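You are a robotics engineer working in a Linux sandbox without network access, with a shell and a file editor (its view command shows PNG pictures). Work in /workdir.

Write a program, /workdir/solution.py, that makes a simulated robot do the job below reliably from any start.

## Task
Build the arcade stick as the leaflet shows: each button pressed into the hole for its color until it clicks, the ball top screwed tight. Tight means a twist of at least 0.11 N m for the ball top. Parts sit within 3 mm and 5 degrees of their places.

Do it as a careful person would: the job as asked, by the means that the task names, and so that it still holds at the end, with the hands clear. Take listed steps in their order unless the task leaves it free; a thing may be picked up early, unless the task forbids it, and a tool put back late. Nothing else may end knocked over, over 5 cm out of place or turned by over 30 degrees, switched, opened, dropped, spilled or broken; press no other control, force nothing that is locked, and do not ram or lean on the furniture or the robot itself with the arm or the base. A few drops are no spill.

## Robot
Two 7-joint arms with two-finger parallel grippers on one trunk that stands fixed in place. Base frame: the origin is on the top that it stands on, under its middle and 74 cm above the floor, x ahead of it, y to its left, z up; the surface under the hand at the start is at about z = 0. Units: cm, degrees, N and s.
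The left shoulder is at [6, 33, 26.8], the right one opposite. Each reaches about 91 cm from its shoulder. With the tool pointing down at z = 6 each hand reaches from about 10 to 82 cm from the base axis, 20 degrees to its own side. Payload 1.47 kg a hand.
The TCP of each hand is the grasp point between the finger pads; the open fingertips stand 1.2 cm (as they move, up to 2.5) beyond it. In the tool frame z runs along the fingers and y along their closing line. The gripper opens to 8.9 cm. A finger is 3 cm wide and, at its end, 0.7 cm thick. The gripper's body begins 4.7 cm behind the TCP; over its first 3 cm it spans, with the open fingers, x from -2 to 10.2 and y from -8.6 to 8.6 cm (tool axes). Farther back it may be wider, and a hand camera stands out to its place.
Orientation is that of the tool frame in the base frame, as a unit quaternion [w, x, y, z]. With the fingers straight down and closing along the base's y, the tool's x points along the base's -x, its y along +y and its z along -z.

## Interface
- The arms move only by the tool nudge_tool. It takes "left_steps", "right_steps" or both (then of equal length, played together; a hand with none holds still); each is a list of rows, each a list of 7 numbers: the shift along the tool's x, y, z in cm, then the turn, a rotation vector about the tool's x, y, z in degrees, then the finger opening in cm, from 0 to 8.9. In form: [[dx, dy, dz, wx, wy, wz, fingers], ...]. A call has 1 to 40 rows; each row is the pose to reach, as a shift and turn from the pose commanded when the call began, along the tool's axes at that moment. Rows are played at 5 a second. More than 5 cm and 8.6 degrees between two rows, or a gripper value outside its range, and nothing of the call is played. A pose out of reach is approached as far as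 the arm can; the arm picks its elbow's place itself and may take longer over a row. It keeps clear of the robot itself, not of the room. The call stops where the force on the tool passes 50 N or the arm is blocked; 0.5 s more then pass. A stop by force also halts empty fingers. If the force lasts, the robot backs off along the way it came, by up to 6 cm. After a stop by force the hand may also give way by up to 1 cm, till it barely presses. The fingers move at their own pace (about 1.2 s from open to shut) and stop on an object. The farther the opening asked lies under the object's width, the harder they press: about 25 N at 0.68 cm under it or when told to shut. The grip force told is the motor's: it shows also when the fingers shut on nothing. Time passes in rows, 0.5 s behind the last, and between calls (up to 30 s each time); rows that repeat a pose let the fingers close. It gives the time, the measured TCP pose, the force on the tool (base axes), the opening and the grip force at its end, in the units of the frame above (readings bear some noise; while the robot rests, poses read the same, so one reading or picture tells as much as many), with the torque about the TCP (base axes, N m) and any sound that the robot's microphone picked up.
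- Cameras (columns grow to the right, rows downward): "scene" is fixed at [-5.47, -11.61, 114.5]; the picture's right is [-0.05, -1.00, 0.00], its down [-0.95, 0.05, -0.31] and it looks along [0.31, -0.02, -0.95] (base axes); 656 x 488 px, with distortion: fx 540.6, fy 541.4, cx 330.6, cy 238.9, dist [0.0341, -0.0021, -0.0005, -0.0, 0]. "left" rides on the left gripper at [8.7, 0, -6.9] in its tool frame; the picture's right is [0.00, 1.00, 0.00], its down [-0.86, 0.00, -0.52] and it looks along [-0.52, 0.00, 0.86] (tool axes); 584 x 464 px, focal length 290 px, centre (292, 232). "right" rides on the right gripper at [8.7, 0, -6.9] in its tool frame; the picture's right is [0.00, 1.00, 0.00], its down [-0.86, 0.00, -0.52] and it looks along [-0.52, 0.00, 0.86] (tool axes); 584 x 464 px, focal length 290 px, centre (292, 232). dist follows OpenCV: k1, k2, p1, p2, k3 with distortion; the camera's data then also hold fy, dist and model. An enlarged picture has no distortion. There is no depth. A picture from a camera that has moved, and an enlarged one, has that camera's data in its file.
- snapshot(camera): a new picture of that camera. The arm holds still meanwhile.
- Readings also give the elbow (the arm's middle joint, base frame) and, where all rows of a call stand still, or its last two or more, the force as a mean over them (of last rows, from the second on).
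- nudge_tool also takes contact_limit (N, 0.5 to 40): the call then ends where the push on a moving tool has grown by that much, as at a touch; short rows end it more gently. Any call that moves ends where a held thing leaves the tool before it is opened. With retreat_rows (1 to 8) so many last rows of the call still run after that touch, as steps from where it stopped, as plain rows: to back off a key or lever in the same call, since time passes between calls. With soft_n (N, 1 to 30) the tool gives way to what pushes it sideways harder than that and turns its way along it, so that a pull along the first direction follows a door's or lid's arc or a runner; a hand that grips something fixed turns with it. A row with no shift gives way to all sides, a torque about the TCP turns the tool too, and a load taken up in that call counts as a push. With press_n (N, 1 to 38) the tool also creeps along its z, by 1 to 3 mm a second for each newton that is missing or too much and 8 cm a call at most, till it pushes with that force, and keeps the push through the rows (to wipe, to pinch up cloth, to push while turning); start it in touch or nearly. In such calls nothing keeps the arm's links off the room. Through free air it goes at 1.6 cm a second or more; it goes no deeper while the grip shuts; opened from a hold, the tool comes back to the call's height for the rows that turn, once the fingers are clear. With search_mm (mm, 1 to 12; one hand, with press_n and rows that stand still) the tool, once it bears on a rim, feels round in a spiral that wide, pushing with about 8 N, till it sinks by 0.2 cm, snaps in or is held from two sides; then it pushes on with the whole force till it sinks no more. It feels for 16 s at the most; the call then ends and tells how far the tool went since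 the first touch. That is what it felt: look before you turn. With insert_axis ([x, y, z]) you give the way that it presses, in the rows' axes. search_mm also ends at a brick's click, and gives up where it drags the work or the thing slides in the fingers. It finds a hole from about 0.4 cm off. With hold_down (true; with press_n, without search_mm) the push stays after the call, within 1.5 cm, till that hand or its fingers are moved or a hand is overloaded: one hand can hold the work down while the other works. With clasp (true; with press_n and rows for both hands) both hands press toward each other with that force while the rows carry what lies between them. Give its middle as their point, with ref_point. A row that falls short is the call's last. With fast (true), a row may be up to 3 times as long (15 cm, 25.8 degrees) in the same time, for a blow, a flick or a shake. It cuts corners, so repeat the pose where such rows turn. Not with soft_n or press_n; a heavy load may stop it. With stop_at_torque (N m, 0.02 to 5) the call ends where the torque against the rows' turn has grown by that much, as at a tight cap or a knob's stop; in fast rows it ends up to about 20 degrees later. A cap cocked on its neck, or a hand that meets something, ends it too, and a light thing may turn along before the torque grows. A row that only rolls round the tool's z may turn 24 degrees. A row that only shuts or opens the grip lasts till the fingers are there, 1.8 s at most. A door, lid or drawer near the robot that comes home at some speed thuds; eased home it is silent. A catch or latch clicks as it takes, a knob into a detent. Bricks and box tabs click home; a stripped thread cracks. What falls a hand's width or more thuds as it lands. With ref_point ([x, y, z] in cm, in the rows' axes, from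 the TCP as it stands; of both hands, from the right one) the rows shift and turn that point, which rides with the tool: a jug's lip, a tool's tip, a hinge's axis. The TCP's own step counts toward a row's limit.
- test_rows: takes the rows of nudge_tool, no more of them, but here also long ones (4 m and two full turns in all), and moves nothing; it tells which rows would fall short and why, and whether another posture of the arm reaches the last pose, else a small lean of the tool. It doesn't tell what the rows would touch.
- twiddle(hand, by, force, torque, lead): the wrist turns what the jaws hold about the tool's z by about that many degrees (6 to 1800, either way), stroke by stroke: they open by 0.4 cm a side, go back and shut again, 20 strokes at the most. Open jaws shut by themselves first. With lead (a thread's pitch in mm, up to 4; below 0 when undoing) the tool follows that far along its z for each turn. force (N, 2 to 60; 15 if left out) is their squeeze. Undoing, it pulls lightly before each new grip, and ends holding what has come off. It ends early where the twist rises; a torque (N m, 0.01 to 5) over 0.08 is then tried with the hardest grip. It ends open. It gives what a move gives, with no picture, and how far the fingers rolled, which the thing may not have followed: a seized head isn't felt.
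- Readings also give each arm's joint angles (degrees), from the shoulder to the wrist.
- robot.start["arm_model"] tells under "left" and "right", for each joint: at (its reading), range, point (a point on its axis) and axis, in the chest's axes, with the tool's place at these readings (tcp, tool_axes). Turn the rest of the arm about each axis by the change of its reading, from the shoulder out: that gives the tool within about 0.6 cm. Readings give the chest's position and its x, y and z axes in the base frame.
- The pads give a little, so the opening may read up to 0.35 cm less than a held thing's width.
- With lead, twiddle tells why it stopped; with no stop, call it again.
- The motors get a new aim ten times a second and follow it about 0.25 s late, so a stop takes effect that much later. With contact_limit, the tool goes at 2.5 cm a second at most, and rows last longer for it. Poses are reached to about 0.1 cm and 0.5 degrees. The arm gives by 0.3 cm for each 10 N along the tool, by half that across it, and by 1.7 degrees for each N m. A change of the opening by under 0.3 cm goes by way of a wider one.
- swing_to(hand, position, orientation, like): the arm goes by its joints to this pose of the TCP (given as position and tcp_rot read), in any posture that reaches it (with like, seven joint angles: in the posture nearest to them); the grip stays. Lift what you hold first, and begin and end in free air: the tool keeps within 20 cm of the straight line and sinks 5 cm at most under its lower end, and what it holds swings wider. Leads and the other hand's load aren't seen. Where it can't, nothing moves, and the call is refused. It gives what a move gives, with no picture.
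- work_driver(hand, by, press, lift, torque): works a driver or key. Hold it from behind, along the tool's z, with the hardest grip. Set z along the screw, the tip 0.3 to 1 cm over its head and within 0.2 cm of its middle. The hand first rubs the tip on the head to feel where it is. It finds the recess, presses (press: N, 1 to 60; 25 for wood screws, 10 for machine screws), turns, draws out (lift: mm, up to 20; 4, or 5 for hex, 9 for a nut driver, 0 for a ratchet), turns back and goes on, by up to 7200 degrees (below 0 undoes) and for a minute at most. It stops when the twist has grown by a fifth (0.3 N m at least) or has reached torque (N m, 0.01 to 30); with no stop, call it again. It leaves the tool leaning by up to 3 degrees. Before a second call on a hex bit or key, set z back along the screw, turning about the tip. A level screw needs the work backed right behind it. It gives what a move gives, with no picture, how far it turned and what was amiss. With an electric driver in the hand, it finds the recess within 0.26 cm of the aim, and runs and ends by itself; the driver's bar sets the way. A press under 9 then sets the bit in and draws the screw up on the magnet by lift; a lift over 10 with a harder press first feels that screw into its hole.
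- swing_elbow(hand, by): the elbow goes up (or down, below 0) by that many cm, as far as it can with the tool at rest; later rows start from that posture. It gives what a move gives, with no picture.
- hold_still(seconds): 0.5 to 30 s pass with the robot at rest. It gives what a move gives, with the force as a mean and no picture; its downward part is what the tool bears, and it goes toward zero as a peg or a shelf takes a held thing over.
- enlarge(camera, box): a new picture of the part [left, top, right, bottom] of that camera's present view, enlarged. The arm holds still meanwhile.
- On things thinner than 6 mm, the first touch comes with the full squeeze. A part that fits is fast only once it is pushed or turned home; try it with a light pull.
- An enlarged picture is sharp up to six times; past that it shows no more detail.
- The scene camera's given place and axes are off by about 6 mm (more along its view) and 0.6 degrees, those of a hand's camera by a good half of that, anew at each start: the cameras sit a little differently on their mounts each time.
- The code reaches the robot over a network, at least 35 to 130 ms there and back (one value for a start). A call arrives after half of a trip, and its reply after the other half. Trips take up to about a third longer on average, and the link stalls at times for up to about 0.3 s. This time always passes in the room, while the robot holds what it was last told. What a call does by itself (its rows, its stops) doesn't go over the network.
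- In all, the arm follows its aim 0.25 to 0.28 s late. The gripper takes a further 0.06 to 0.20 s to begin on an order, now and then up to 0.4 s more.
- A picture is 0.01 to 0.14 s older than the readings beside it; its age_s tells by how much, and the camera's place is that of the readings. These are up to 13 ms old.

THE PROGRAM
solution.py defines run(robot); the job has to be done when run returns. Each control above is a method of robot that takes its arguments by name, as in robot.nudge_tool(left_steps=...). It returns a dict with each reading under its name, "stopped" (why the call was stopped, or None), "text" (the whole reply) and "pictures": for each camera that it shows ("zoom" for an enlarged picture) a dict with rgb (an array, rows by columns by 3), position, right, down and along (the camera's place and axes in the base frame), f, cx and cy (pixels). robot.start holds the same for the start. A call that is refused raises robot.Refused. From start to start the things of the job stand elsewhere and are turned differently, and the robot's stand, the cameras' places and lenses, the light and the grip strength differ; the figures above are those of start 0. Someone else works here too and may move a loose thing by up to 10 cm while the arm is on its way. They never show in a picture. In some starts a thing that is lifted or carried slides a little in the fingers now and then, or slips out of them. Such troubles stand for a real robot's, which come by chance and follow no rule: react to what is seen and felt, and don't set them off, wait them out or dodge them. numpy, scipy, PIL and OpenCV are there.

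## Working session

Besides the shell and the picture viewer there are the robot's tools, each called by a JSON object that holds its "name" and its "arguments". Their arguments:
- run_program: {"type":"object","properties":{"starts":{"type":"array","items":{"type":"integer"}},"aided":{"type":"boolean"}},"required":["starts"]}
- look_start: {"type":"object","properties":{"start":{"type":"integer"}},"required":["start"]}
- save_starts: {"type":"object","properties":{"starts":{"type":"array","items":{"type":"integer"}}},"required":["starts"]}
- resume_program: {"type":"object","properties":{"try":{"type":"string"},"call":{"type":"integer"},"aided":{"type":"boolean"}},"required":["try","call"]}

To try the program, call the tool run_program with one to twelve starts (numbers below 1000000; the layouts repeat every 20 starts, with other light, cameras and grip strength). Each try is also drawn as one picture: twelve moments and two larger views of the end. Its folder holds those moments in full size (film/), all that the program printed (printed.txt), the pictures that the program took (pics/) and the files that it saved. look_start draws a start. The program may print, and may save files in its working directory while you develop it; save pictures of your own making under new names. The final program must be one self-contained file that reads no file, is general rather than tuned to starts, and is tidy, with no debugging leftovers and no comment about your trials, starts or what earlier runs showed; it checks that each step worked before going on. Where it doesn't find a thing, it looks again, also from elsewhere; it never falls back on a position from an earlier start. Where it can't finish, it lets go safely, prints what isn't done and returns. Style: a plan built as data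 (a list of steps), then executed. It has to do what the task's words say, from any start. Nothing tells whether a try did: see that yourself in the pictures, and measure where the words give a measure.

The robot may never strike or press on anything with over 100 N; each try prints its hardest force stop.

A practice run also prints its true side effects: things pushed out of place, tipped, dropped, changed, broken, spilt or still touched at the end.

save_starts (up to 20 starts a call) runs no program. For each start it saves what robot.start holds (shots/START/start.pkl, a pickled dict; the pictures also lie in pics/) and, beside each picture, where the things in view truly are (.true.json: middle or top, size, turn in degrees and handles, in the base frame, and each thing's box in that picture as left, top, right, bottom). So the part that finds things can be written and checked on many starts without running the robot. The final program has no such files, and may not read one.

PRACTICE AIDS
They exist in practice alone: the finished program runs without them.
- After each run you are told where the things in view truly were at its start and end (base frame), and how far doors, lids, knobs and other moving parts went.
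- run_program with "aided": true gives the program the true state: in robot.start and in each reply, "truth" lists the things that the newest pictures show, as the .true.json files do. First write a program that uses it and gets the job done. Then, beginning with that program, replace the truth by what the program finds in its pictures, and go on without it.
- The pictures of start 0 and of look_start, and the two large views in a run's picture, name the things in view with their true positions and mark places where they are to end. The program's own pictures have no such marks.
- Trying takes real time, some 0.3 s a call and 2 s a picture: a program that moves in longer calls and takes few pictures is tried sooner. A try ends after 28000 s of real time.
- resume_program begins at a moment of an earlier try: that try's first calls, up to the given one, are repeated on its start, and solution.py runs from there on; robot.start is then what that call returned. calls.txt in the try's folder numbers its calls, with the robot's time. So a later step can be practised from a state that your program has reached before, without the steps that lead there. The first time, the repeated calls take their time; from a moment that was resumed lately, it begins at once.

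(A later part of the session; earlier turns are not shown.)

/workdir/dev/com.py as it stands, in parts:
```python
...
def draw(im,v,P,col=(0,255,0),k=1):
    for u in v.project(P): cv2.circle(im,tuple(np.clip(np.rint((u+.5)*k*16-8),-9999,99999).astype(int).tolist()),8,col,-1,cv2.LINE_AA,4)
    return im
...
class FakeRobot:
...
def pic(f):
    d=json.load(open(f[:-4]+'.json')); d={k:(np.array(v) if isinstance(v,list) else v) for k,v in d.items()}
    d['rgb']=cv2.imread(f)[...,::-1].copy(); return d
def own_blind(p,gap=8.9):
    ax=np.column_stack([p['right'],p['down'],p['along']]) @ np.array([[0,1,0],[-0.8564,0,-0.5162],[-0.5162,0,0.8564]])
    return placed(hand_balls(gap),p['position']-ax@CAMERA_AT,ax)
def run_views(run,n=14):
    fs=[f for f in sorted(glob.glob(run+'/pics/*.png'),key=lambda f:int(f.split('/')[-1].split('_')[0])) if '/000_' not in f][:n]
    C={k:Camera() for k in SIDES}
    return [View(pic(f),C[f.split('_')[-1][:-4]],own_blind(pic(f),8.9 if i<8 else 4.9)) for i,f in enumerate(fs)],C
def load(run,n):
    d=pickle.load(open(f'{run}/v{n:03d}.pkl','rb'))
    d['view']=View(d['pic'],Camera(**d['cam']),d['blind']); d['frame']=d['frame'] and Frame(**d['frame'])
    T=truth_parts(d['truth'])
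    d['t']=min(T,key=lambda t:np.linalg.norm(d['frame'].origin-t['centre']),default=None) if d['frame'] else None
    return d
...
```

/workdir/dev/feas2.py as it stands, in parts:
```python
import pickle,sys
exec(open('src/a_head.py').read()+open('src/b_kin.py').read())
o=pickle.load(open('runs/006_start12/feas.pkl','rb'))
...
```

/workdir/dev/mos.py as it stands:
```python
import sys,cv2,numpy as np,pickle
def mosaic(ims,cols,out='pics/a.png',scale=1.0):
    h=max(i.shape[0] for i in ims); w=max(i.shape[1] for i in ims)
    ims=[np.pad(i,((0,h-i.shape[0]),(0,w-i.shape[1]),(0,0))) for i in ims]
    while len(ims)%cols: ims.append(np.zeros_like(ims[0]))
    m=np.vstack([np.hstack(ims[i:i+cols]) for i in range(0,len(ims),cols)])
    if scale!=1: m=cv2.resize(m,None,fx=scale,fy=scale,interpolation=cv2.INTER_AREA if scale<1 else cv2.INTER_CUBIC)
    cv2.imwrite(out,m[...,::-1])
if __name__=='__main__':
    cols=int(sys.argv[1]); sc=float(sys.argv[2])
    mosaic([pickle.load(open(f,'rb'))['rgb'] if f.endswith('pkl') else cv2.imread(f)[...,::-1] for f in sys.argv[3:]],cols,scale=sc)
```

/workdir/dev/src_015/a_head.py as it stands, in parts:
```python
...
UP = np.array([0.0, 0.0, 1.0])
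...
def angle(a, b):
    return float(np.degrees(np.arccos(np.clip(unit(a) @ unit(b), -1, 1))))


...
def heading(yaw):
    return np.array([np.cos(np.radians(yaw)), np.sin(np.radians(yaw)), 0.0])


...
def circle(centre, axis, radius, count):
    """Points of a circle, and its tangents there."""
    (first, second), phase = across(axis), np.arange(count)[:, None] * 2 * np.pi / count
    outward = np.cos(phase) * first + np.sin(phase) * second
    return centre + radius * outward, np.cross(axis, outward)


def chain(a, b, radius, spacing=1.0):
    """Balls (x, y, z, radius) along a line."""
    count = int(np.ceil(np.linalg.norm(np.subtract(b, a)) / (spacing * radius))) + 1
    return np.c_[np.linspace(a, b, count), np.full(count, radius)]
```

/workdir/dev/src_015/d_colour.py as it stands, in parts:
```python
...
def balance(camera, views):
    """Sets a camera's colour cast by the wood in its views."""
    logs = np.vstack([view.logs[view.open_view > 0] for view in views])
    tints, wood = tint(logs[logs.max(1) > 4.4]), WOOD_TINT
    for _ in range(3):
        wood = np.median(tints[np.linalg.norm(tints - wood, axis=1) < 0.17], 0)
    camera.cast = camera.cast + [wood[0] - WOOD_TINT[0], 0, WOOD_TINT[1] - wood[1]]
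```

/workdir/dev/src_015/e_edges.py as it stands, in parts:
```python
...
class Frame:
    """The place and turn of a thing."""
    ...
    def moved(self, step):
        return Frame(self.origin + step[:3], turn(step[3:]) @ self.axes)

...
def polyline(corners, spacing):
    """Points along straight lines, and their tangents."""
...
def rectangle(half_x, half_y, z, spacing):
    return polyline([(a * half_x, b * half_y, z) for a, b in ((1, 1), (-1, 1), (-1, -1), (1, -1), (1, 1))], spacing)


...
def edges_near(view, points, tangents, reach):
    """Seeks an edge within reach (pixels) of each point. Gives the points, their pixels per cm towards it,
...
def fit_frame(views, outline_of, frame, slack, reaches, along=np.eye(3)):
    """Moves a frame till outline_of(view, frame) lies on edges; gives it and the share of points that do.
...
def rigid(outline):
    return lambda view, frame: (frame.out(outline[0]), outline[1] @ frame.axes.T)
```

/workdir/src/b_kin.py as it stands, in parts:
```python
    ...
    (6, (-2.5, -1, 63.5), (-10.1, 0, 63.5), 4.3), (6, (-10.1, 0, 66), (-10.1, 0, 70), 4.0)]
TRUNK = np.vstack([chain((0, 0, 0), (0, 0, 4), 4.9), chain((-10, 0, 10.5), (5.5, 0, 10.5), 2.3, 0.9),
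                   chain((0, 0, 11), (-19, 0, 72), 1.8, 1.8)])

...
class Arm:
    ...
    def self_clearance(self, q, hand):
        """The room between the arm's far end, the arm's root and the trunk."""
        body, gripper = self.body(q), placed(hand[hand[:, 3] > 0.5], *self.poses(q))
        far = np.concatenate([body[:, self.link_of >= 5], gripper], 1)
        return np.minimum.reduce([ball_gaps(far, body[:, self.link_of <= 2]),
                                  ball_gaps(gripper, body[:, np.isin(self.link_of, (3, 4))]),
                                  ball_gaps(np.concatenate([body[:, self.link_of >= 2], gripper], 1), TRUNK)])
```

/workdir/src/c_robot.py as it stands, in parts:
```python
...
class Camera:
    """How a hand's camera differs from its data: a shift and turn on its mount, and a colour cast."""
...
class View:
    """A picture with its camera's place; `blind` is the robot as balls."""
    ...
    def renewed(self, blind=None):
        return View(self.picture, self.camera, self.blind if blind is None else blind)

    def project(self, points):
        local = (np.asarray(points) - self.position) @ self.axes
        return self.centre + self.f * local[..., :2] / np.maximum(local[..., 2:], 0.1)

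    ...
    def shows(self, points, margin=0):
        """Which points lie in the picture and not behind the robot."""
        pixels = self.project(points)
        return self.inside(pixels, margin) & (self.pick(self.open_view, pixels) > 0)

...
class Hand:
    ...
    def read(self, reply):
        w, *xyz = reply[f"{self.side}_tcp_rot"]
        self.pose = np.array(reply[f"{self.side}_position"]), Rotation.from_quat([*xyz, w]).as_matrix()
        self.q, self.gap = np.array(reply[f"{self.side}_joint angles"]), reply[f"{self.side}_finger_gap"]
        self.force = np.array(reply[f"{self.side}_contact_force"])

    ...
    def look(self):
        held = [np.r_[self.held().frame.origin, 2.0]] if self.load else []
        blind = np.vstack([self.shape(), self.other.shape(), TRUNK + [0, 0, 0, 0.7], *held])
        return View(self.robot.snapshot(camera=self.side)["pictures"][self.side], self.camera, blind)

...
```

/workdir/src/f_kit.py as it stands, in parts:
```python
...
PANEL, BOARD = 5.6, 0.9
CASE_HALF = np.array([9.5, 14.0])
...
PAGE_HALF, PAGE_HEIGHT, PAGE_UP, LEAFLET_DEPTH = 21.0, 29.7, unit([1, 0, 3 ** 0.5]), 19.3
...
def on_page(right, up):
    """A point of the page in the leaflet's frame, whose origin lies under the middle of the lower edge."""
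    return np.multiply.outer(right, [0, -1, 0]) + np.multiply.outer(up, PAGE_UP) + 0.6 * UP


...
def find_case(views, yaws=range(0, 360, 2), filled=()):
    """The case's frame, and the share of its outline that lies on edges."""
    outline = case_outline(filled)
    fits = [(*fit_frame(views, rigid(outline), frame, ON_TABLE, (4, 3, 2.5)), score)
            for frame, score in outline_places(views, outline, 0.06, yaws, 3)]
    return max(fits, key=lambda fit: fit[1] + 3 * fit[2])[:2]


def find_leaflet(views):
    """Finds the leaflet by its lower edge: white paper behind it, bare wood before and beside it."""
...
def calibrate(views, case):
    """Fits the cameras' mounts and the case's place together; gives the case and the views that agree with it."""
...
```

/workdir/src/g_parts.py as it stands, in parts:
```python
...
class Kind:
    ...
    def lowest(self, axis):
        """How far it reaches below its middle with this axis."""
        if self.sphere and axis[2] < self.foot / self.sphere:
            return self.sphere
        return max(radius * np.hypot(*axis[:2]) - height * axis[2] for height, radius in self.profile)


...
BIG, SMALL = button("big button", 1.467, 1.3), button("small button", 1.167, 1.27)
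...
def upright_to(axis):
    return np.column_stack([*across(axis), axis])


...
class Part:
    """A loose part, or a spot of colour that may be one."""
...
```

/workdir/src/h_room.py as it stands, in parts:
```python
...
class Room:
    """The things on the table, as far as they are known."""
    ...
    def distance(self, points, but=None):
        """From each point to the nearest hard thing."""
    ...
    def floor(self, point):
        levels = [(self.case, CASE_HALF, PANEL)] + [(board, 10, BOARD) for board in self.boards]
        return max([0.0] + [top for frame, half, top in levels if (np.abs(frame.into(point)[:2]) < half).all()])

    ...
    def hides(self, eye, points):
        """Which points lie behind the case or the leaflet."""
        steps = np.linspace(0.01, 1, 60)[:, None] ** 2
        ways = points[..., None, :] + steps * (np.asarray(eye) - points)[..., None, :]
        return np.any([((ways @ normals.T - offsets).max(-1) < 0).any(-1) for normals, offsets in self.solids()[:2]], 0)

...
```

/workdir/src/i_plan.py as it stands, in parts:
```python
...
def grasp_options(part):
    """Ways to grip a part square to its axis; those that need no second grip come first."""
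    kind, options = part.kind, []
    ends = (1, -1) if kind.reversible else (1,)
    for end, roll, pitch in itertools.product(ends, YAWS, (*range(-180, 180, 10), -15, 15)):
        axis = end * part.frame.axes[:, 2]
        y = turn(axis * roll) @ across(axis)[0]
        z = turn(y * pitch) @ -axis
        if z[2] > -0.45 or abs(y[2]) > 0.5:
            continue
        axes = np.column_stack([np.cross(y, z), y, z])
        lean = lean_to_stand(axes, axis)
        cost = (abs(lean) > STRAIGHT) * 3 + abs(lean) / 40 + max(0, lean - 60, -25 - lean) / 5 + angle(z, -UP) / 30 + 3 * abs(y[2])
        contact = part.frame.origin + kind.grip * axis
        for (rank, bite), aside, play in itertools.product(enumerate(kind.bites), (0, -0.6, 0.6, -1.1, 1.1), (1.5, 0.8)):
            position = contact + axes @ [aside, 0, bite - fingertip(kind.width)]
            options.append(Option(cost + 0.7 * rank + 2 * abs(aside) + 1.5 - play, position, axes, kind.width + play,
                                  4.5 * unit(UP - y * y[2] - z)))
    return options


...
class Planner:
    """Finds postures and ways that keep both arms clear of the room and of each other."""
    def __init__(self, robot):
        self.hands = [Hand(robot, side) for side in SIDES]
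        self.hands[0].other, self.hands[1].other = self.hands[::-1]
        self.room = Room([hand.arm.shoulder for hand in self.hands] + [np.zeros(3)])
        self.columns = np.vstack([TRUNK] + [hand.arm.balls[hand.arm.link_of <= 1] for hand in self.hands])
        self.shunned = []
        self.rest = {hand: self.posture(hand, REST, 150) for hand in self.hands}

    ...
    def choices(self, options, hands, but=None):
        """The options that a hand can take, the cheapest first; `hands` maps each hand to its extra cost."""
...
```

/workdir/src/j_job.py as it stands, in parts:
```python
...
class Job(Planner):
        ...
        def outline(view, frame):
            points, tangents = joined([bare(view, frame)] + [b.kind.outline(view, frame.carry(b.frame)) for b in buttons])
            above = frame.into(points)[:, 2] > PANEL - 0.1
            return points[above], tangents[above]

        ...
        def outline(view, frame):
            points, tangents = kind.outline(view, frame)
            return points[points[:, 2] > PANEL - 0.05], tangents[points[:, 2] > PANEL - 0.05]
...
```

View /workdir/pics/a.png

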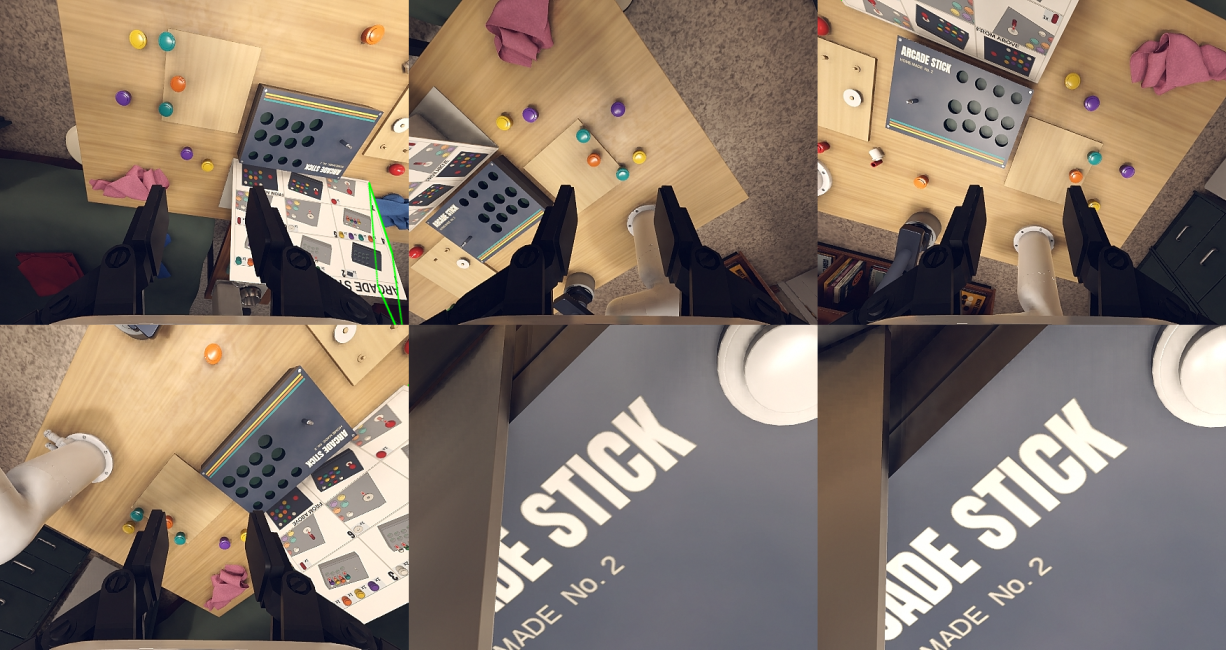

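```bash
cd /workdir && cat > dev/t22.py <<'EOF'
import pickle,glob,numpy as np,collections
for run in sorted(glob.glob('runs/01[4568]_*')):
    H=collections.defaultdict(list)
    for f in sorted(glob.glob(run+'/v*.pkl')):
        for t in pickle.load(open(f,'rb'))['truth']:
            if 'centre' in t and not any(k in t['name'] for k in('big','small','ball','cover','washer')):
                H[t['name']].append((int(f[-7:-4]),*t['centre'][:2],t.get('yaw')))
    out=[]
    for k,v in H.items():
        v=np.array(v,float); d=np.linalg.norm(v[:,1:3]-v[0,1:3],axis=1)
        out.append(f"{k[:11]}:{len(v)}" + (f" MOVED {d.max():.1f} at #{int(v[(d>0.25).argmax(),0])}" if d.max()>0.25 else ''))
    print(run[5:],out)
EOF
python dev/t22.py; grep -n -E '!|gone|round|down|END|test|Error|call |refused| in hole|shaft$|ready|green' runs/018_start41/log.txt | grep -v 'None snap' | cut -c1-170 | head -48
```

```text
014_start40 ['arcade stic:21', 'stick parts:9', 'leaflet:1', 'blue dish t:5']
014_start41 ['arcade stic:19']
014_start43 ['arcade stic:23']
014_start45 ['arcade stic:22']
014_start52 ['arcade stic:25']
014_start55 ['arcade stic:19', 'pink record:1', 'stick parts:6']
014_start56 ['arcade stic:20', 'stick parts:11', 'blue dish t:5', 'teal mailer:2']
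014_start58 ['arcade stic:20', 'pink record:3', 'stick parts:12', 'leaflet:3']
015_start0 ['arcade stic:84', 'leaflet:25', 'stick parts:31', 'blue dish t:14', 'pink record:6']
015_start1 ['arcade stic:89', 'stick parts:24', 'leaflet:14', 'blue dish t:11', 'pink record:3']
015_start10 ['arcade stic:78', 'stick parts:7', 'leaflet:4']
015_start16 ['arcade stic:81', 'stick parts:16', 'blue dish t:6', 'leaflet:29', 'pink record:9']
016_start62 ['arcade stic:87', 'blue dish t:5', 'leaflet:3']
016_start63 []
016_start65 ['arcade stic:80', 'stick parts:6', 'leaflet:2']
016_start67 ['arcade stic:111', 'stick parts:30', 'leaflet:33', 'blue dish t:4', 'pink record:8']
016_start69 ['arcade stic:71', 'stick parts:26', 'leaflet:21', 'blue dish t:10', 'pink record:8']
016_start71 ['arcade stic:100', 'stick parts:36', 'leaflet:14', 'pink record:1']
016_start72 ['arcade stic:103', 'pink record:1', 'leaflet:1', 'stick parts:7']
016_start73 ['arcade stic:96', 'blue dish t:5', 'stick parts:10', 'leaflet:5', 'pink record:9']
016_start74 ['arcade stic:75']
016_start75 ['arcade stic:75', 'blue dish t:4', 'stick parts:17', 'leaflet:23', 'pink record:11']
016_start78 ['arcade stic:113', 'leaflet:20', 'stick parts:11', 'pink record:2']
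016_start79 ['arcade stic:84', 'leaflet:6', 'stick parts:7', 'pink record:2']
018_start41 ['arcade stic:99', 'stick parts:10', 'blue dish t:3']
018_start44 ['arcade stic:72']
018_start46 ['arcade stic:76', 'stick parts:22', 'leaflet:10', 'blue dish t:1', 'pink record:2']
018_start48 ['arcade stic:71']
018_start57 ['arcade stic:76', 'stick parts:25', 'leaflet:5']
018_start63 ['arcade stic:129 MOVED 5.4 at #2']
018_start67 ['arcade stic:68', 'stick parts:30', 'leaflet:38', 'blue dish t:9', 'pink record:4']
018_start72 ['arcade stic:75', 'stick parts:22', 'leaflet:2']
1:95/47 ready [ 26.54 -14.99  -0.  ] 13 [-0.19 -0.28 -0.39 -0.14 -0.28  0.4 ] [-0.1  -0.11 -0.28 -0.17  0.63  0.04] 
2:95/47 white small button in hole 1 
14:138/80 red small button in hole 2 
26:177/113 green small button in hole 3 
27:183/118   examine green [12.67 -5.94  1.4 ] small button green 0.88 tilt 1 ERR [-0.06  0.06  0.02] small green button T0 #9
28:189/124   again [-0.06  0.41  0.4 ] 0.11 tilt 2 ERR [ 4.98 -3.43  0.43] small green button T0 #10
29:189/124   ! it has moved 
30:192/128   gone green [12.74 -6.24  1.42] 
31:276/165   round [ 26.57 -14.99  -0.  ] 0.96 0.87 [('white', array([22.45, 46.41,  1.4 ]), 1.0), ('green', array([ 7.63, -2.7 ,  1.4 ]), 3.0), ('white', array([-3.79, 3
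32:281/169   examine green [ 7.68 -2.82  1.4 ] small button green 0.92 tilt 0 ERR [ 0.1 -0.1  0. ] small green button T0 #11
33:281/169   ! no pose for it is in reach 
34:297/174   examine green [ 7.84 -2.55  1.4 ] small button green 0.98 tilt 2 ERR [ 0.1 -0.1  0. ] small green button T0 #12
35:297/174   ! no pose for it is in reach 
36:312/179   examine green [ 7.91 -2.16  1.4 ] small button green 0.88 tilt 0 ERR [ 0.09 -0.07  0.07] small green button T0 #13
37:312/179   ! no pose for it is in reach 
38:330/184   examine green [ 7.74 -2.76  1.42] small button green 0.87 tilt 0 ERR [ 0.08 -0.09  0.04] small green button T0 #14
39:330/184   ! no pose for it is in reach 
40:348/189   examine green [ 7.85 -2.58  1.41] small button green 0.97 tilt 3 ERR [ 0.13 -0.08 -0.06] small green button T0 #15
41:348/189   ! no pose for it is in reach 
42:375/197   examine green [ 7.85 -2.12  1.38] small button green 0.9 tilt 0 ERR [-0.05 -0.02  0.07] small green button T0 #16
43:375/197   ! no pose for it is in reach 
44:468/234   round [ 26.58 -14.98  -0.  ] 0.97 0.91 [('white', array([59.5 ,  6.43,  1.4 ]), 1.0), ('white', array([-3.84, 32.41,  1.4 ]), 1.0)] 
45:556/273   round [ 26.57 -14.99  -0.  ] 0.94 0.88 [('red', array([17.05, -2.38,  7.  ]), 1.0), ('teal', array([ 24.17, -20.61,   7.  ]), 1.0)] 
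46:556/273 white small button in hole 4 
59:602/310 teal big button in hole 5 
71:641/343 orange big button in hole 6 
77:674/366   down [22.8 14.4  0.9] 6 lean 54 [ 0.11 -0.06 -0.15] [-0.3  0.2  0.6] right [ 64.3  35.7   1.8 151.6  -7.7 -61.1  -2.5] 
89:716/401 yellow big button in hole 7 
101:758/433 purple big button in hole 8 
116:803/470 yellow big button in hole 9 
128:844/503 purple big button in hole 10 
140:886/535 teal big button in hole 11 
146:922/556   down [ 32.4 -38.4   0.9] 0 lean -20 [-0.1   0.02 -0.02] [-0.1 -0.1  0.8] right [-24.9  -7.5   0.3 161.1  29.5  39.   40.3] 
158:965/591 orange big button in hole 12 
164:1009/616   down [22.8 14.4  0.9] 0 lean -30 [ 0.    0.03 -0.02] [-0.3 -0.1 -0.5] left [ 28.7 -14.8  -1.2 170.3  53.3  38.8  40.9] 
176:1049/650 green small button in hole 3 
177:1133/689   round [ 26.58 -14.97   0.  ] 0.95 0.91 [('red', array([17.04, -2.39,  7.  ]), 1.0), ('purple', array([ 27.63, -24.23,   7.  ]), 1.0)] 
178:1220/728   round [ 26.57 -14.97  -0.  ] 0.92 0.87 [('orange', array([ 28.9, -16.3,   7. ]), 2.0), ('yellow', array([ 28.74, -20.04,   7.  ]), 1.0), ('red', array([17.
197:1286/781     refused swing_to it found no way there; nothing moved 
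198:1286/782     refused swing_to it found no way there; nothing moved 
200:1301/792   down [27.6 19.2  0.9] 12 lean 50 [ 0.01  0.05 -0.05] [0.8 0.8 0.3] right [ 71.1  35.4   3.4 140.6  16.2 -45.9  -3.9] 
234:1441/896   down [42. 12.  0.] 0 lean 50 [ 0.05  0.05 -0.05] [-0.3 -1.6  0.4] left [ -1.2  34.7   1.  156.1 -53.1 -55.7 -11.6] 
251:1679/959     call twiddle the twist at the wrist rose to the torque asked for None 
255:1694/969 END real 2464 cpu 255 
```

```bash
cd /workdir && sed -n '11p;56p;64p' runs/018_start63/log.txt | sed 's/array//g; s/  */ /g' | cut -c1-900; sed -n 74,80p runs/018_start63/log.txt | cut -c1-200; python - <<'EOF'
exec(open('dev/com.py').read())
best=[]
for f in glob.glob('runs/018*/pics/*_[lr]*.json'):
    d=json.load(open(f))
    if 'along' in d and '/000' not in f:
        v=np.array([2,0,5])-d['position']
        if angle(v,d['along'])<22 and np.linalg.norm(v)<32: best.append((d['position'][2],f,d['position']))
best.sort()
for b in best[:8]: print(b[1],np.array(b[2]))
ims=[]
for b in best[:4]:
    p=pic(b[1][:-5]+'.png'); v=View(p,Camera(),np.zeros((0,4))); im=cv2.convertScaleAbs(p['rgb'],alpha=1.4,beta=15)
    for r,z in((4,0),(5,0),(4,5)): draw(im,v,circle(UP*z,UP,r,40)[0],(0,255,0) if r==4 else (255,0,0))
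    ims.append(im)
mosaic(ims,2,scale=1.1)
EOF
```

```text
172/93 round [37.98 -2.56 -0. ] 0.99 0.55 [('white', ([ 49.23, -60.38, 1.4 ]), 1.0), ('red', ([ 61.42, -15.95, 1.4 ]), 1.0), ('purple', ([ 53.98, -14.55, 1.4 ]), 1.0), ('red', ([ 67.08, -11.96, 1.4 ]), 1.0), ('white', ([44.4 , 2.31, 7. ]), 1.0), ('white', ([32.44, -5.12, 7. ]), 1.0), ('red', ([17.12, 2.35, 1.4 ]), 1.0), ('orange', ([ 25.6 , -41.91, 1.4 ]), 1.0), ('white', ([44.5, 6.9, 7. ]), 1.0)] 
487/283 round [32.32 -3.32 0. ] 0.9 0.44 [('red', ([41.33, 29.54, 1.4 ]), 1.0), ('white', ([44.36, 59.34, 1.4 ]), 1.0), ('white', ([-6.35, 18.06, 1.4 ]), 1.0), ('white', ([ -5.74, -10.21, 1.4 ]), 1.0), ('white', ([-4.25, 33.59, 1.4 ]), 1.0), ('white', ([ -6. , -15.19, 1.4 ]), 1.0), ('white', ([-6.42, 6.93, 1.4 ]), 1.0), ('white', ([-5.94, 9.88, 1.4 ]), 1.0), ('white', ([36.29, 10.61, 7. ]), 1.0), ('teal', ([30.59, -6.22, 7. ]), 1.0), ('red', ([ 31.04, -32.98, 2.3 ]), 1.0)] 
636/356 round [32.33 -3.31 0. ] 0.93 0.45 [] 
664/385   examine white [32.44 -5.12  7.  ] dust washer None 0.32 tilt 31 ERR [ 1.11 -1.61  1.98] arcade stick case T0 #27
668/389   examine white [19.   15.35  1.38] small button white 0.87 tilt 84 ERR [-0.12  0.02 -0.03] small white button T83 #28
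689/399   again [ 0.17 -0.03  0.05] 0.84 tilt 84 ERR [ 0.05 -0.01  0.02] small white button T83 #29
693/401   pick left 25.5 lean 26 [0.04 0.   0.01] [  34.   -16.7   -0.6  173.6   44.7   37.1 -140.3] 
695/402   grip 2.7 [0.06 0.01 0.04] 
702/409   load [-0.12 -0.01 -0.  ] 109.6 0.82 0.84 2.7 tilt 70 ERR [ 0.07  0.04 -0.03] small white button T69 #30
707/411   down [51.6 -4.8  0. ] 70 lean 40 [ 0.07  0.01 -0.09] [-0.4 -0.3  1. ] left [  29.    32.6    2.2  113.5   73.1   33.8 -122.8] 
runs/018_start41/pics/912_right.json [29.25  1.48 10.9 ]
runs/018_start63/pics/896_left.json [-11.31  20.02  13.78]
runs/018_start63/pics/1236_left.json [-8.6  20.31 16.9 ]
runs/018_start41/pics/908_right.json [22.93  4.42 16.94]
runs/018_start46/pics/477_left.json [22.19 15.63 16.96]
runs/018_start63/pics/578_right.json [25.95  0.07 17.01]
runs/018_start41/pics/152_left.json [23.24 -9.03 17.04]
runs/018_start41/pics/231_left.json [ 11.77 -16.84  22.57]
```

View /workdir/pics/a.png

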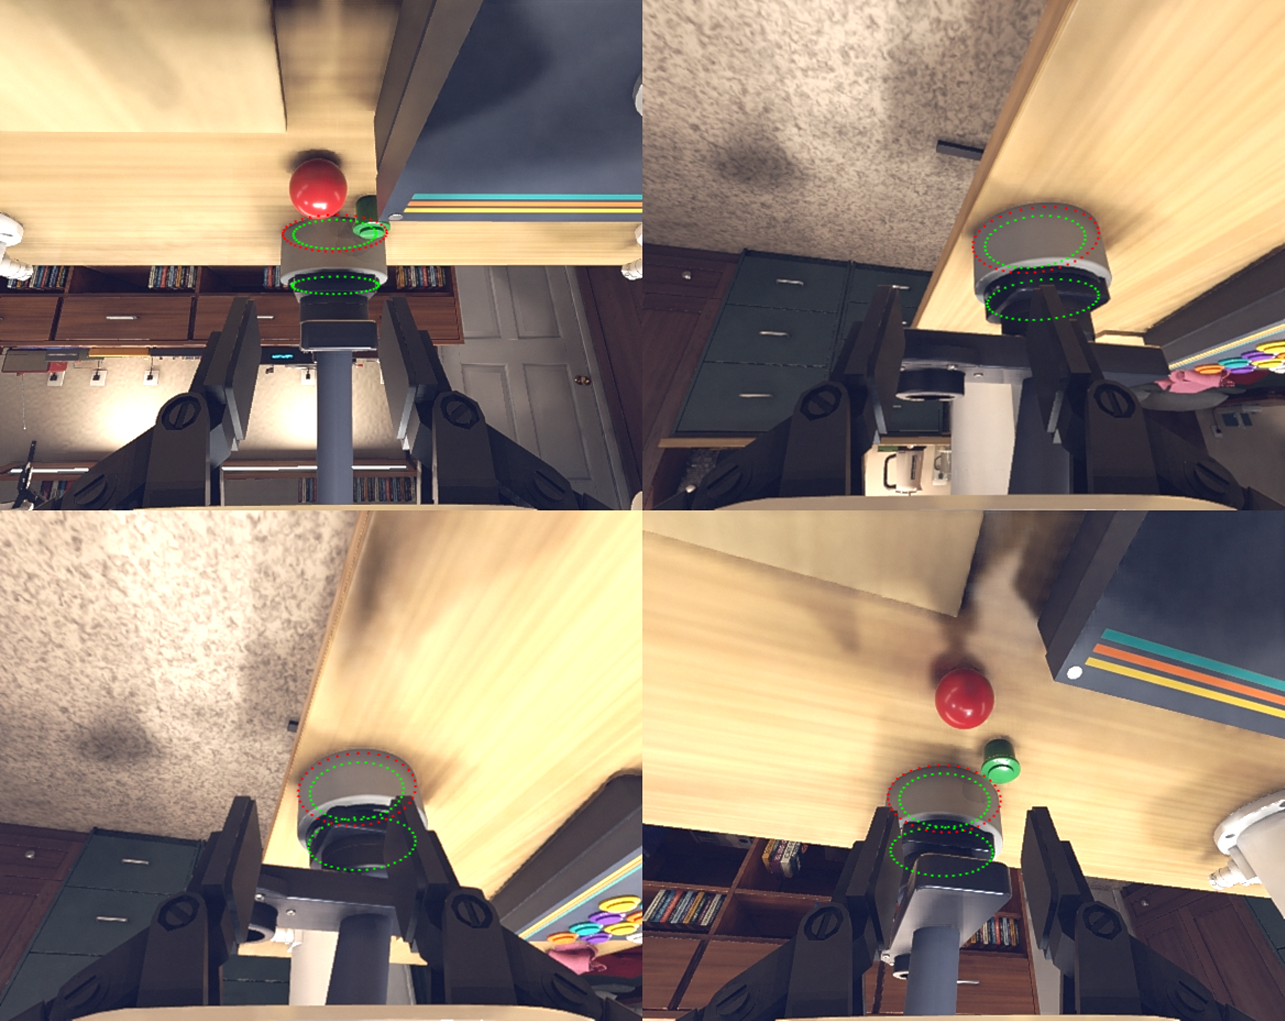

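```bash
cd /workdir && cat > dev/t23.py <<'EOF'
exec(open('dev/com.py').read())
F=['runs/018_start41/pics/912_right.png','runs/018_start63/pics/896_left.png','runs/018_start63/pics/1236_left.png','runs/018_start41/pics/908_right.png','runs/018_start63/pics/578_right.png','runs/018_start46/pics/477_left.png']
x0,x1,hy,z0,z1=map(float,sys.argv[1:6]); ims=[]
for f in F:
    p=pic(f); v=View(p,Camera(),np.zeros((0,4))); im=cv2.resize(cv2.convertScaleAbs(p['rgb'],alpha=1.6,beta=15),None,fx=2,fy=2,interpolation=cv2.INTER_CUBIC)
    for z in(z0,z1): draw(im,v,polyline([(x0,hy,z),(x1,hy,z),(x1,-hy,z),(x0,-hy,z),(x0,hy,z)],0.4)[0],k=2)
    for r,z in((4.8,0),(4.8,3.4),(4.2,5.2)): draw(im,v,circle(UP*z,UP,r,60)[0],(255,0,0),k=2)
    c=np.clip((v.project(np.array([0,0,6.]))*2).astype(int),220,[1168-220,928-220]); ims.append(im[c[1]-220:c[1]+220,c[0]-220:c[0]+220])
mosaic(ims,3)
EOF
python dev/t23.py -11.5 6.5 3 8 10
```

```text
(no output)
```

View /workdir/pics/a.png

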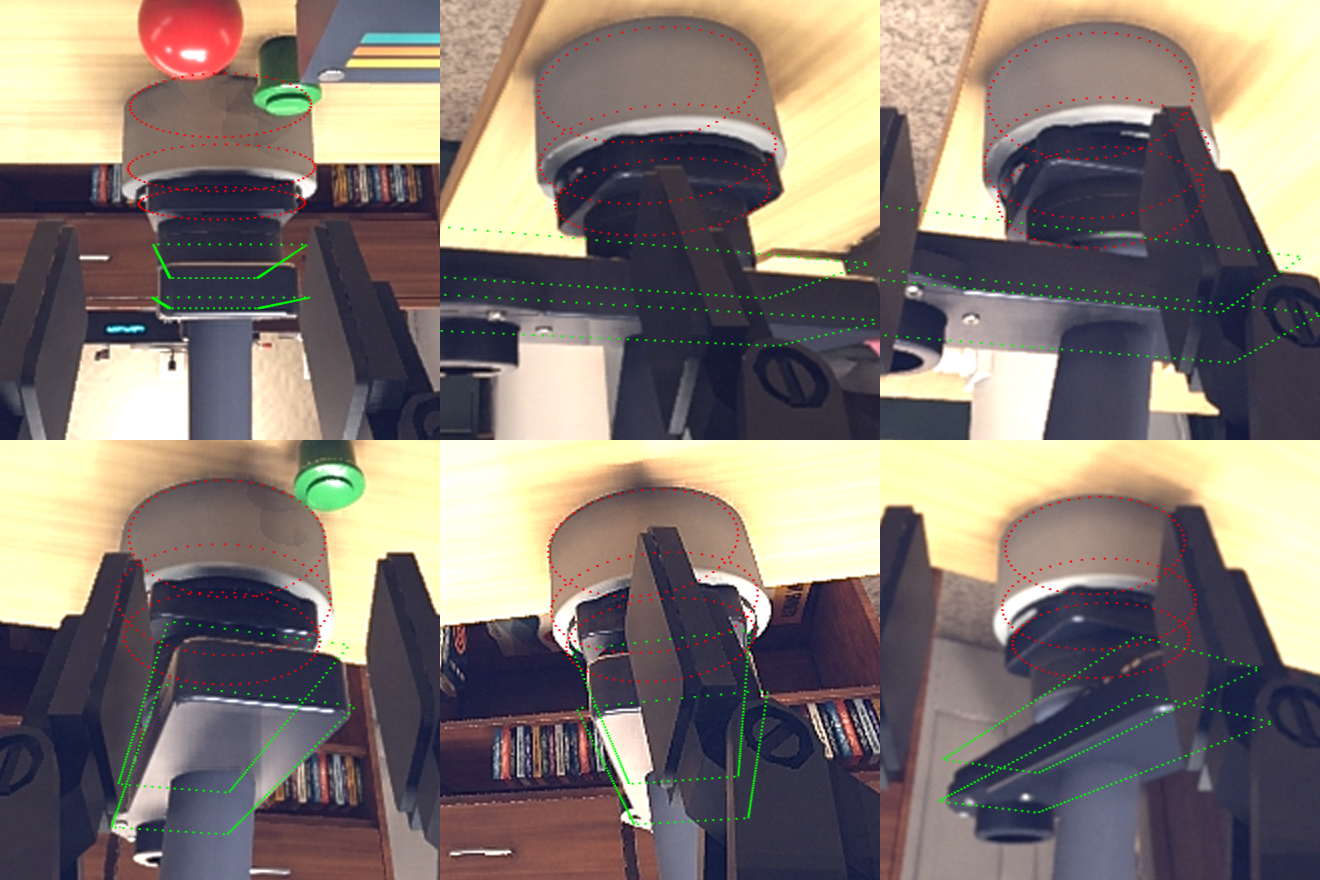

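```bash
cd /workdir && cat > dev/ed.py <<'EOF'
def sub(f,*pairs):
    f='/workdir/src/'+f
    s=open(f).read()
    for a,b in pairs:
        assert s.count(a)==1,(f,a,s.count(a))
        s=s.replace(a,b)
    open(f,'w').write(s)
EOF
python - <<'EOF'
exec(open('dev/ed.py').read())
sub('b_kin.py',("""TRUNK = np.vstack([chain((0, 0, 0), (0, 0, 4), 4.9), chain((-10, 0, 10.5), (5.5, 0, 10.5), 2.3, 0.9),
                   chain((0, 0, 11), (-19, 0, 72), 1.8, 1.8)])""","""TRUNK = np.vstack([chain((0, 0, 0), (0, 0, 4.5), 5.0), chain((-10, 0, 9.8), (6, 0, 9.8), 2.4, 0.9),
                   chain((0, 0, 11), (-19, 0, 72), 2.3, 1.4)])
TRUNK_CORE = TRUNK - [0, 0, 0, 1.3]     # an arm may come closer to the trunk than to an arm"""),
("gripper], 1), TRUNK)])","gripper], 1), TRUNK_CORE)])"))
sub('i_plan.py',("np.vstack([TRUNK] + [hand.arm","np.vstack([TRUNK_CORE] + [hand.arm"),("if z[2] > -0.45 or","if z[2] > -0.25 or"))
sub('c_robot.py',("TRUNK + [0, 0, 0, 0.7]","TRUNK + [0, 0, 0, 0.5]"))
EOF
grep -n "bases" src/*.py | cut -c1-160
cat > dev/t24.py <<'EOF'
exec(open('dev/com.py').read())
P=Planner(FakeRobot())
for h in P.hands: h.q=P.rest[h]
def setup(c):
    R=P.room; R.case=Frame(np.r_[c,0.],np.eye(3)); R.leaflet=Frame(np.array([c[0]+17.5,c[1],0]),np.eye(3)); R.boards=[Frame(R.case.out([0,s,0]),np.eye(3)) for s in(28,-28)]; R.bare=R.bare*0+9; return R
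def query(R,kind,x,y,axis=UP):
    z=R.floor(np.array([x,y,0.])); p=Part('red',Frame(np.array([x,y,z+kind.lowest(axis)]),upright_to(axis)),3,kind); R.parts=[]
    if z>2 or R.distance(np.array([[x,y,z+1.45]]))[0]<1.4: return None,None
    R.parts=[p]; return p,next(P.choices(grasp_options(p),{h:0 for h in P.hands},p),False)
if __name__=='__main__':
    R=setup(np.array(eval(sys.argv[1]))); xs,ys=eval(sys.argv[2]),eval(sys.argv[3]); print('   y',*[f'{y:4.0f}' for y in ys])
    for x in xs:
        row=[]
        for y in ys:
            p,o=query(R,BIG,x,y); row.append('   .' if p is None else '  ##' if o is False else f'{o.hand.side[0]}{min(o.cost,99):.0f}'.rjust(4))
        print(f'{x:4.0f}',*row,flush=True)
EOF
(timeout 560 python dev/t24.py "(26.5,-15)" "np.arange(15.5,1,-2)" "np.arange(-10,3,2)" > /tmp/m1.txt &  timeout 560 python dev/t24.py "(26.5,-15)" "np.arange(15.5,1,-2)" "np.arange(-44,-19,3)" > /tmp/m2.txt; wait); cat /tmp/m1.txt /tmp/m2.txt
```

```text
src/h_room.py:22:    def __init__(self, bases):
src/h_room.py:23:        self.bases, self.case, self.leaflet = bases, None, None
src/h_room.py:52:        drums = [(np.r_[base[:2], 0], UP, 6.3, 1.5) for base in self.bases]
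src/h_room.py:93:            from_robot = min(np.linalg.norm((point - base)[:2]) for base in self.bases)
src/h_room.py:138:        known = [(base, 8.0) for base in self.bases] + [(part.frame.origin, 1.8) for part in self.fitted_parts()]
   y  -10   -8   -6   -4   -2    0    2
  16   r4   r4   r6   r6   r5   r4    .
  14   r2   r2   r3   r4   r4   r4   l4
  12   r2   r2   r3   r5   r6   r6   l5
  10   r2   r2   l4   r6   r9   l9   l9
   8   l2   l3   l5   r9  l16    .  l12
   6   l3   l3   l6    .    .    .    .
   4   l3   l3    .    .    .    .    .
   2   l3   l4    .    .    .    .    .
   y  -44  -41  -38  -35  -32  -29  -26  -23  -20
  16    .    .    .    .    .  l12   ##  l10   l5
  14   r6   r8  r12   ##    .   ##   ##   l7   l3
  12   r7   r8    .    .    .    .   ##   l6   l3
  10   r6   r9    .    .    .    .  r15   l8   l3
   8   r7  r10    .    .    .    .    .   l8   l3
   6   r7  r10    .    .    .    .    .   l8   l3
   4   r7   r9    .    .    .    .    .   l7   l3
   2   r6   r8    .    .    .    .  l12   l5   l3
```

```bash
cd /workdir && cat > dev/t25.py <<'EOF'
exec(open('dev/com.py').read())
num=lambda f:int(f.split('/')[-1].split('_')[0])
PAGE=polyline(on_page(PAGE_HALF * np.array([-1, 1, 1, -1, -1]), PAGE_HEIGHT * np.array([0, 0, 1, 1, 0])), 0.7)
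RIM=rectangle(*CASE_HALF,PANEL,0.6)
def stands(R,view,outline,frame,reach=5):
    p,t=rigid(outline)(view,frame); ok=~R.hides(view.position,p+0.3*UP)
    off=edges_near(view,p[ok],t[ok],reach)[2]
    return len(off),np.isfinite(off).mean() if len(off) else 1
out=[]; rng=np.random.default_rng(0)
for run in sys.argv[1:]:
    fs=[f for f in sorted(glob.glob(run+'/pics/*.png'),key=num) if '/000_' not in f and 'zoom' not in f]
    V,C=run_views(run,14)
    for c in C.values(): balance(c,[v.renewed() for v in V if v.camera is c])
    V=[v.renewed() for v in V]; case,_=calibrate(V,find_case(V[:8])[0]); V=[v.renewed() for v in V]
    R=Room([]); R.case=case; R.leaflet,s=find_leaflet(V[:8])
    for f in fs[14:]:
        p=pic(f); v=View(p,C[f.split('_')[-1][:-4]],own_blind(p,4.5))
        sh=np.r_[heading(rng.uniform(0,360))*rng.uniform(3,10),0,0,0]
        out.append((f,*stands(R,v,PAGE,R.leaflet),*stands(R,v,PAGE,R.leaflet.moved(sh)),*stands(R,v,RIM,case),*stands(R,v,RIM,case.moved(sh))))
A=np.array([o[1:] for o in out]); print(len(A))
for k,name in enumerate(['page true','page moved','case true','case moved']):
    n,s=A[:,2*k],A[:,2*k+1]; m=n>=30
    print(name,m.sum(),np.percentile(s[m],[0,1,5,25,50,75,95]))
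    if k%2==0: print([(out[i][0][9:],int(n[i]),round(s[i],2)) for i in np.flatnonzero(m&(s<0.55))][:8])
EOF
time python dev/t25.py runs/018_start67 runs/018_start46 runs/018_start44 runs/016_start71 runs/016_start75
```

```text
392
page true 141 [0.76 0.87 0.95 1.   1.   1.   1.  ]
[]
page moved 53 [0.3  0.33 0.44 0.72 0.82 0.9  1.  ]
case true 243 [0.83 0.9  0.93 0.97 1.   1.   1.  ]
[]
case moved 244 [0.26 0.3  0.36 0.54 0.68 0.78 0.95]
real	0m50.926s
user	0m47.775s
sys	0m0.937s
```

```bash
cd /workdir && python - <<'EOF'
s=open('dev/t25.py').read()
s=s.replace("""    off=edges_near(view,p[ok],t[ok],reach)[2]
    return len(off),np.isfinite(off).mean() if len(off) else 1
""","""    ok&=view.shows(p,12)
    if ok.sum()<40: return ok.sum(),1
    return ok.sum(),fit_frame([view],rigid((outline[0][ok],outline[1][ok])),frame,(0.3,0.3,0.1,0.2,0.2,0.5),(6,3,2))[1]
""").replace("n>=30","n>=40").replace("s<0.55","s<0.65")
open('dev/t25.py','w').write(s)
EOF
time python dev/t25.py runs/018_start67 runs/018_start46 runs/018_start44 runs/016_start71 runs/016_start75 runs/016_start78 runs/016_start69 runs/015_start16
```

```text
657
page true 124 [0.64 0.66 0.76 0.94 1.   1.   1.  ]
[('start44/pics/202_right.png', 55, np.float64(0.64))]
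page moved 53 [0.12 0.13 0.17 0.27 0.43 0.56 0.82]
case true 394 [0.31 0.65 0.75 0.85 0.9  0.96 1.  ]
[('start71/pics/739_left.png', 122, np.float64(0.31)), ('start75/pics/627_right.png', 131, np.float64(0.59)), ('start78/pics/623_right.png', 50, np.float64(0.64)), ('start16/pics/117_left.png', 70, np.float64(0.64))]
case moved 386 [0.04 0.09 0.13 0.21 0.29 0.41 0.61]
real	1m20.250s
user	1m19.251s
sys	0m1.078s
```

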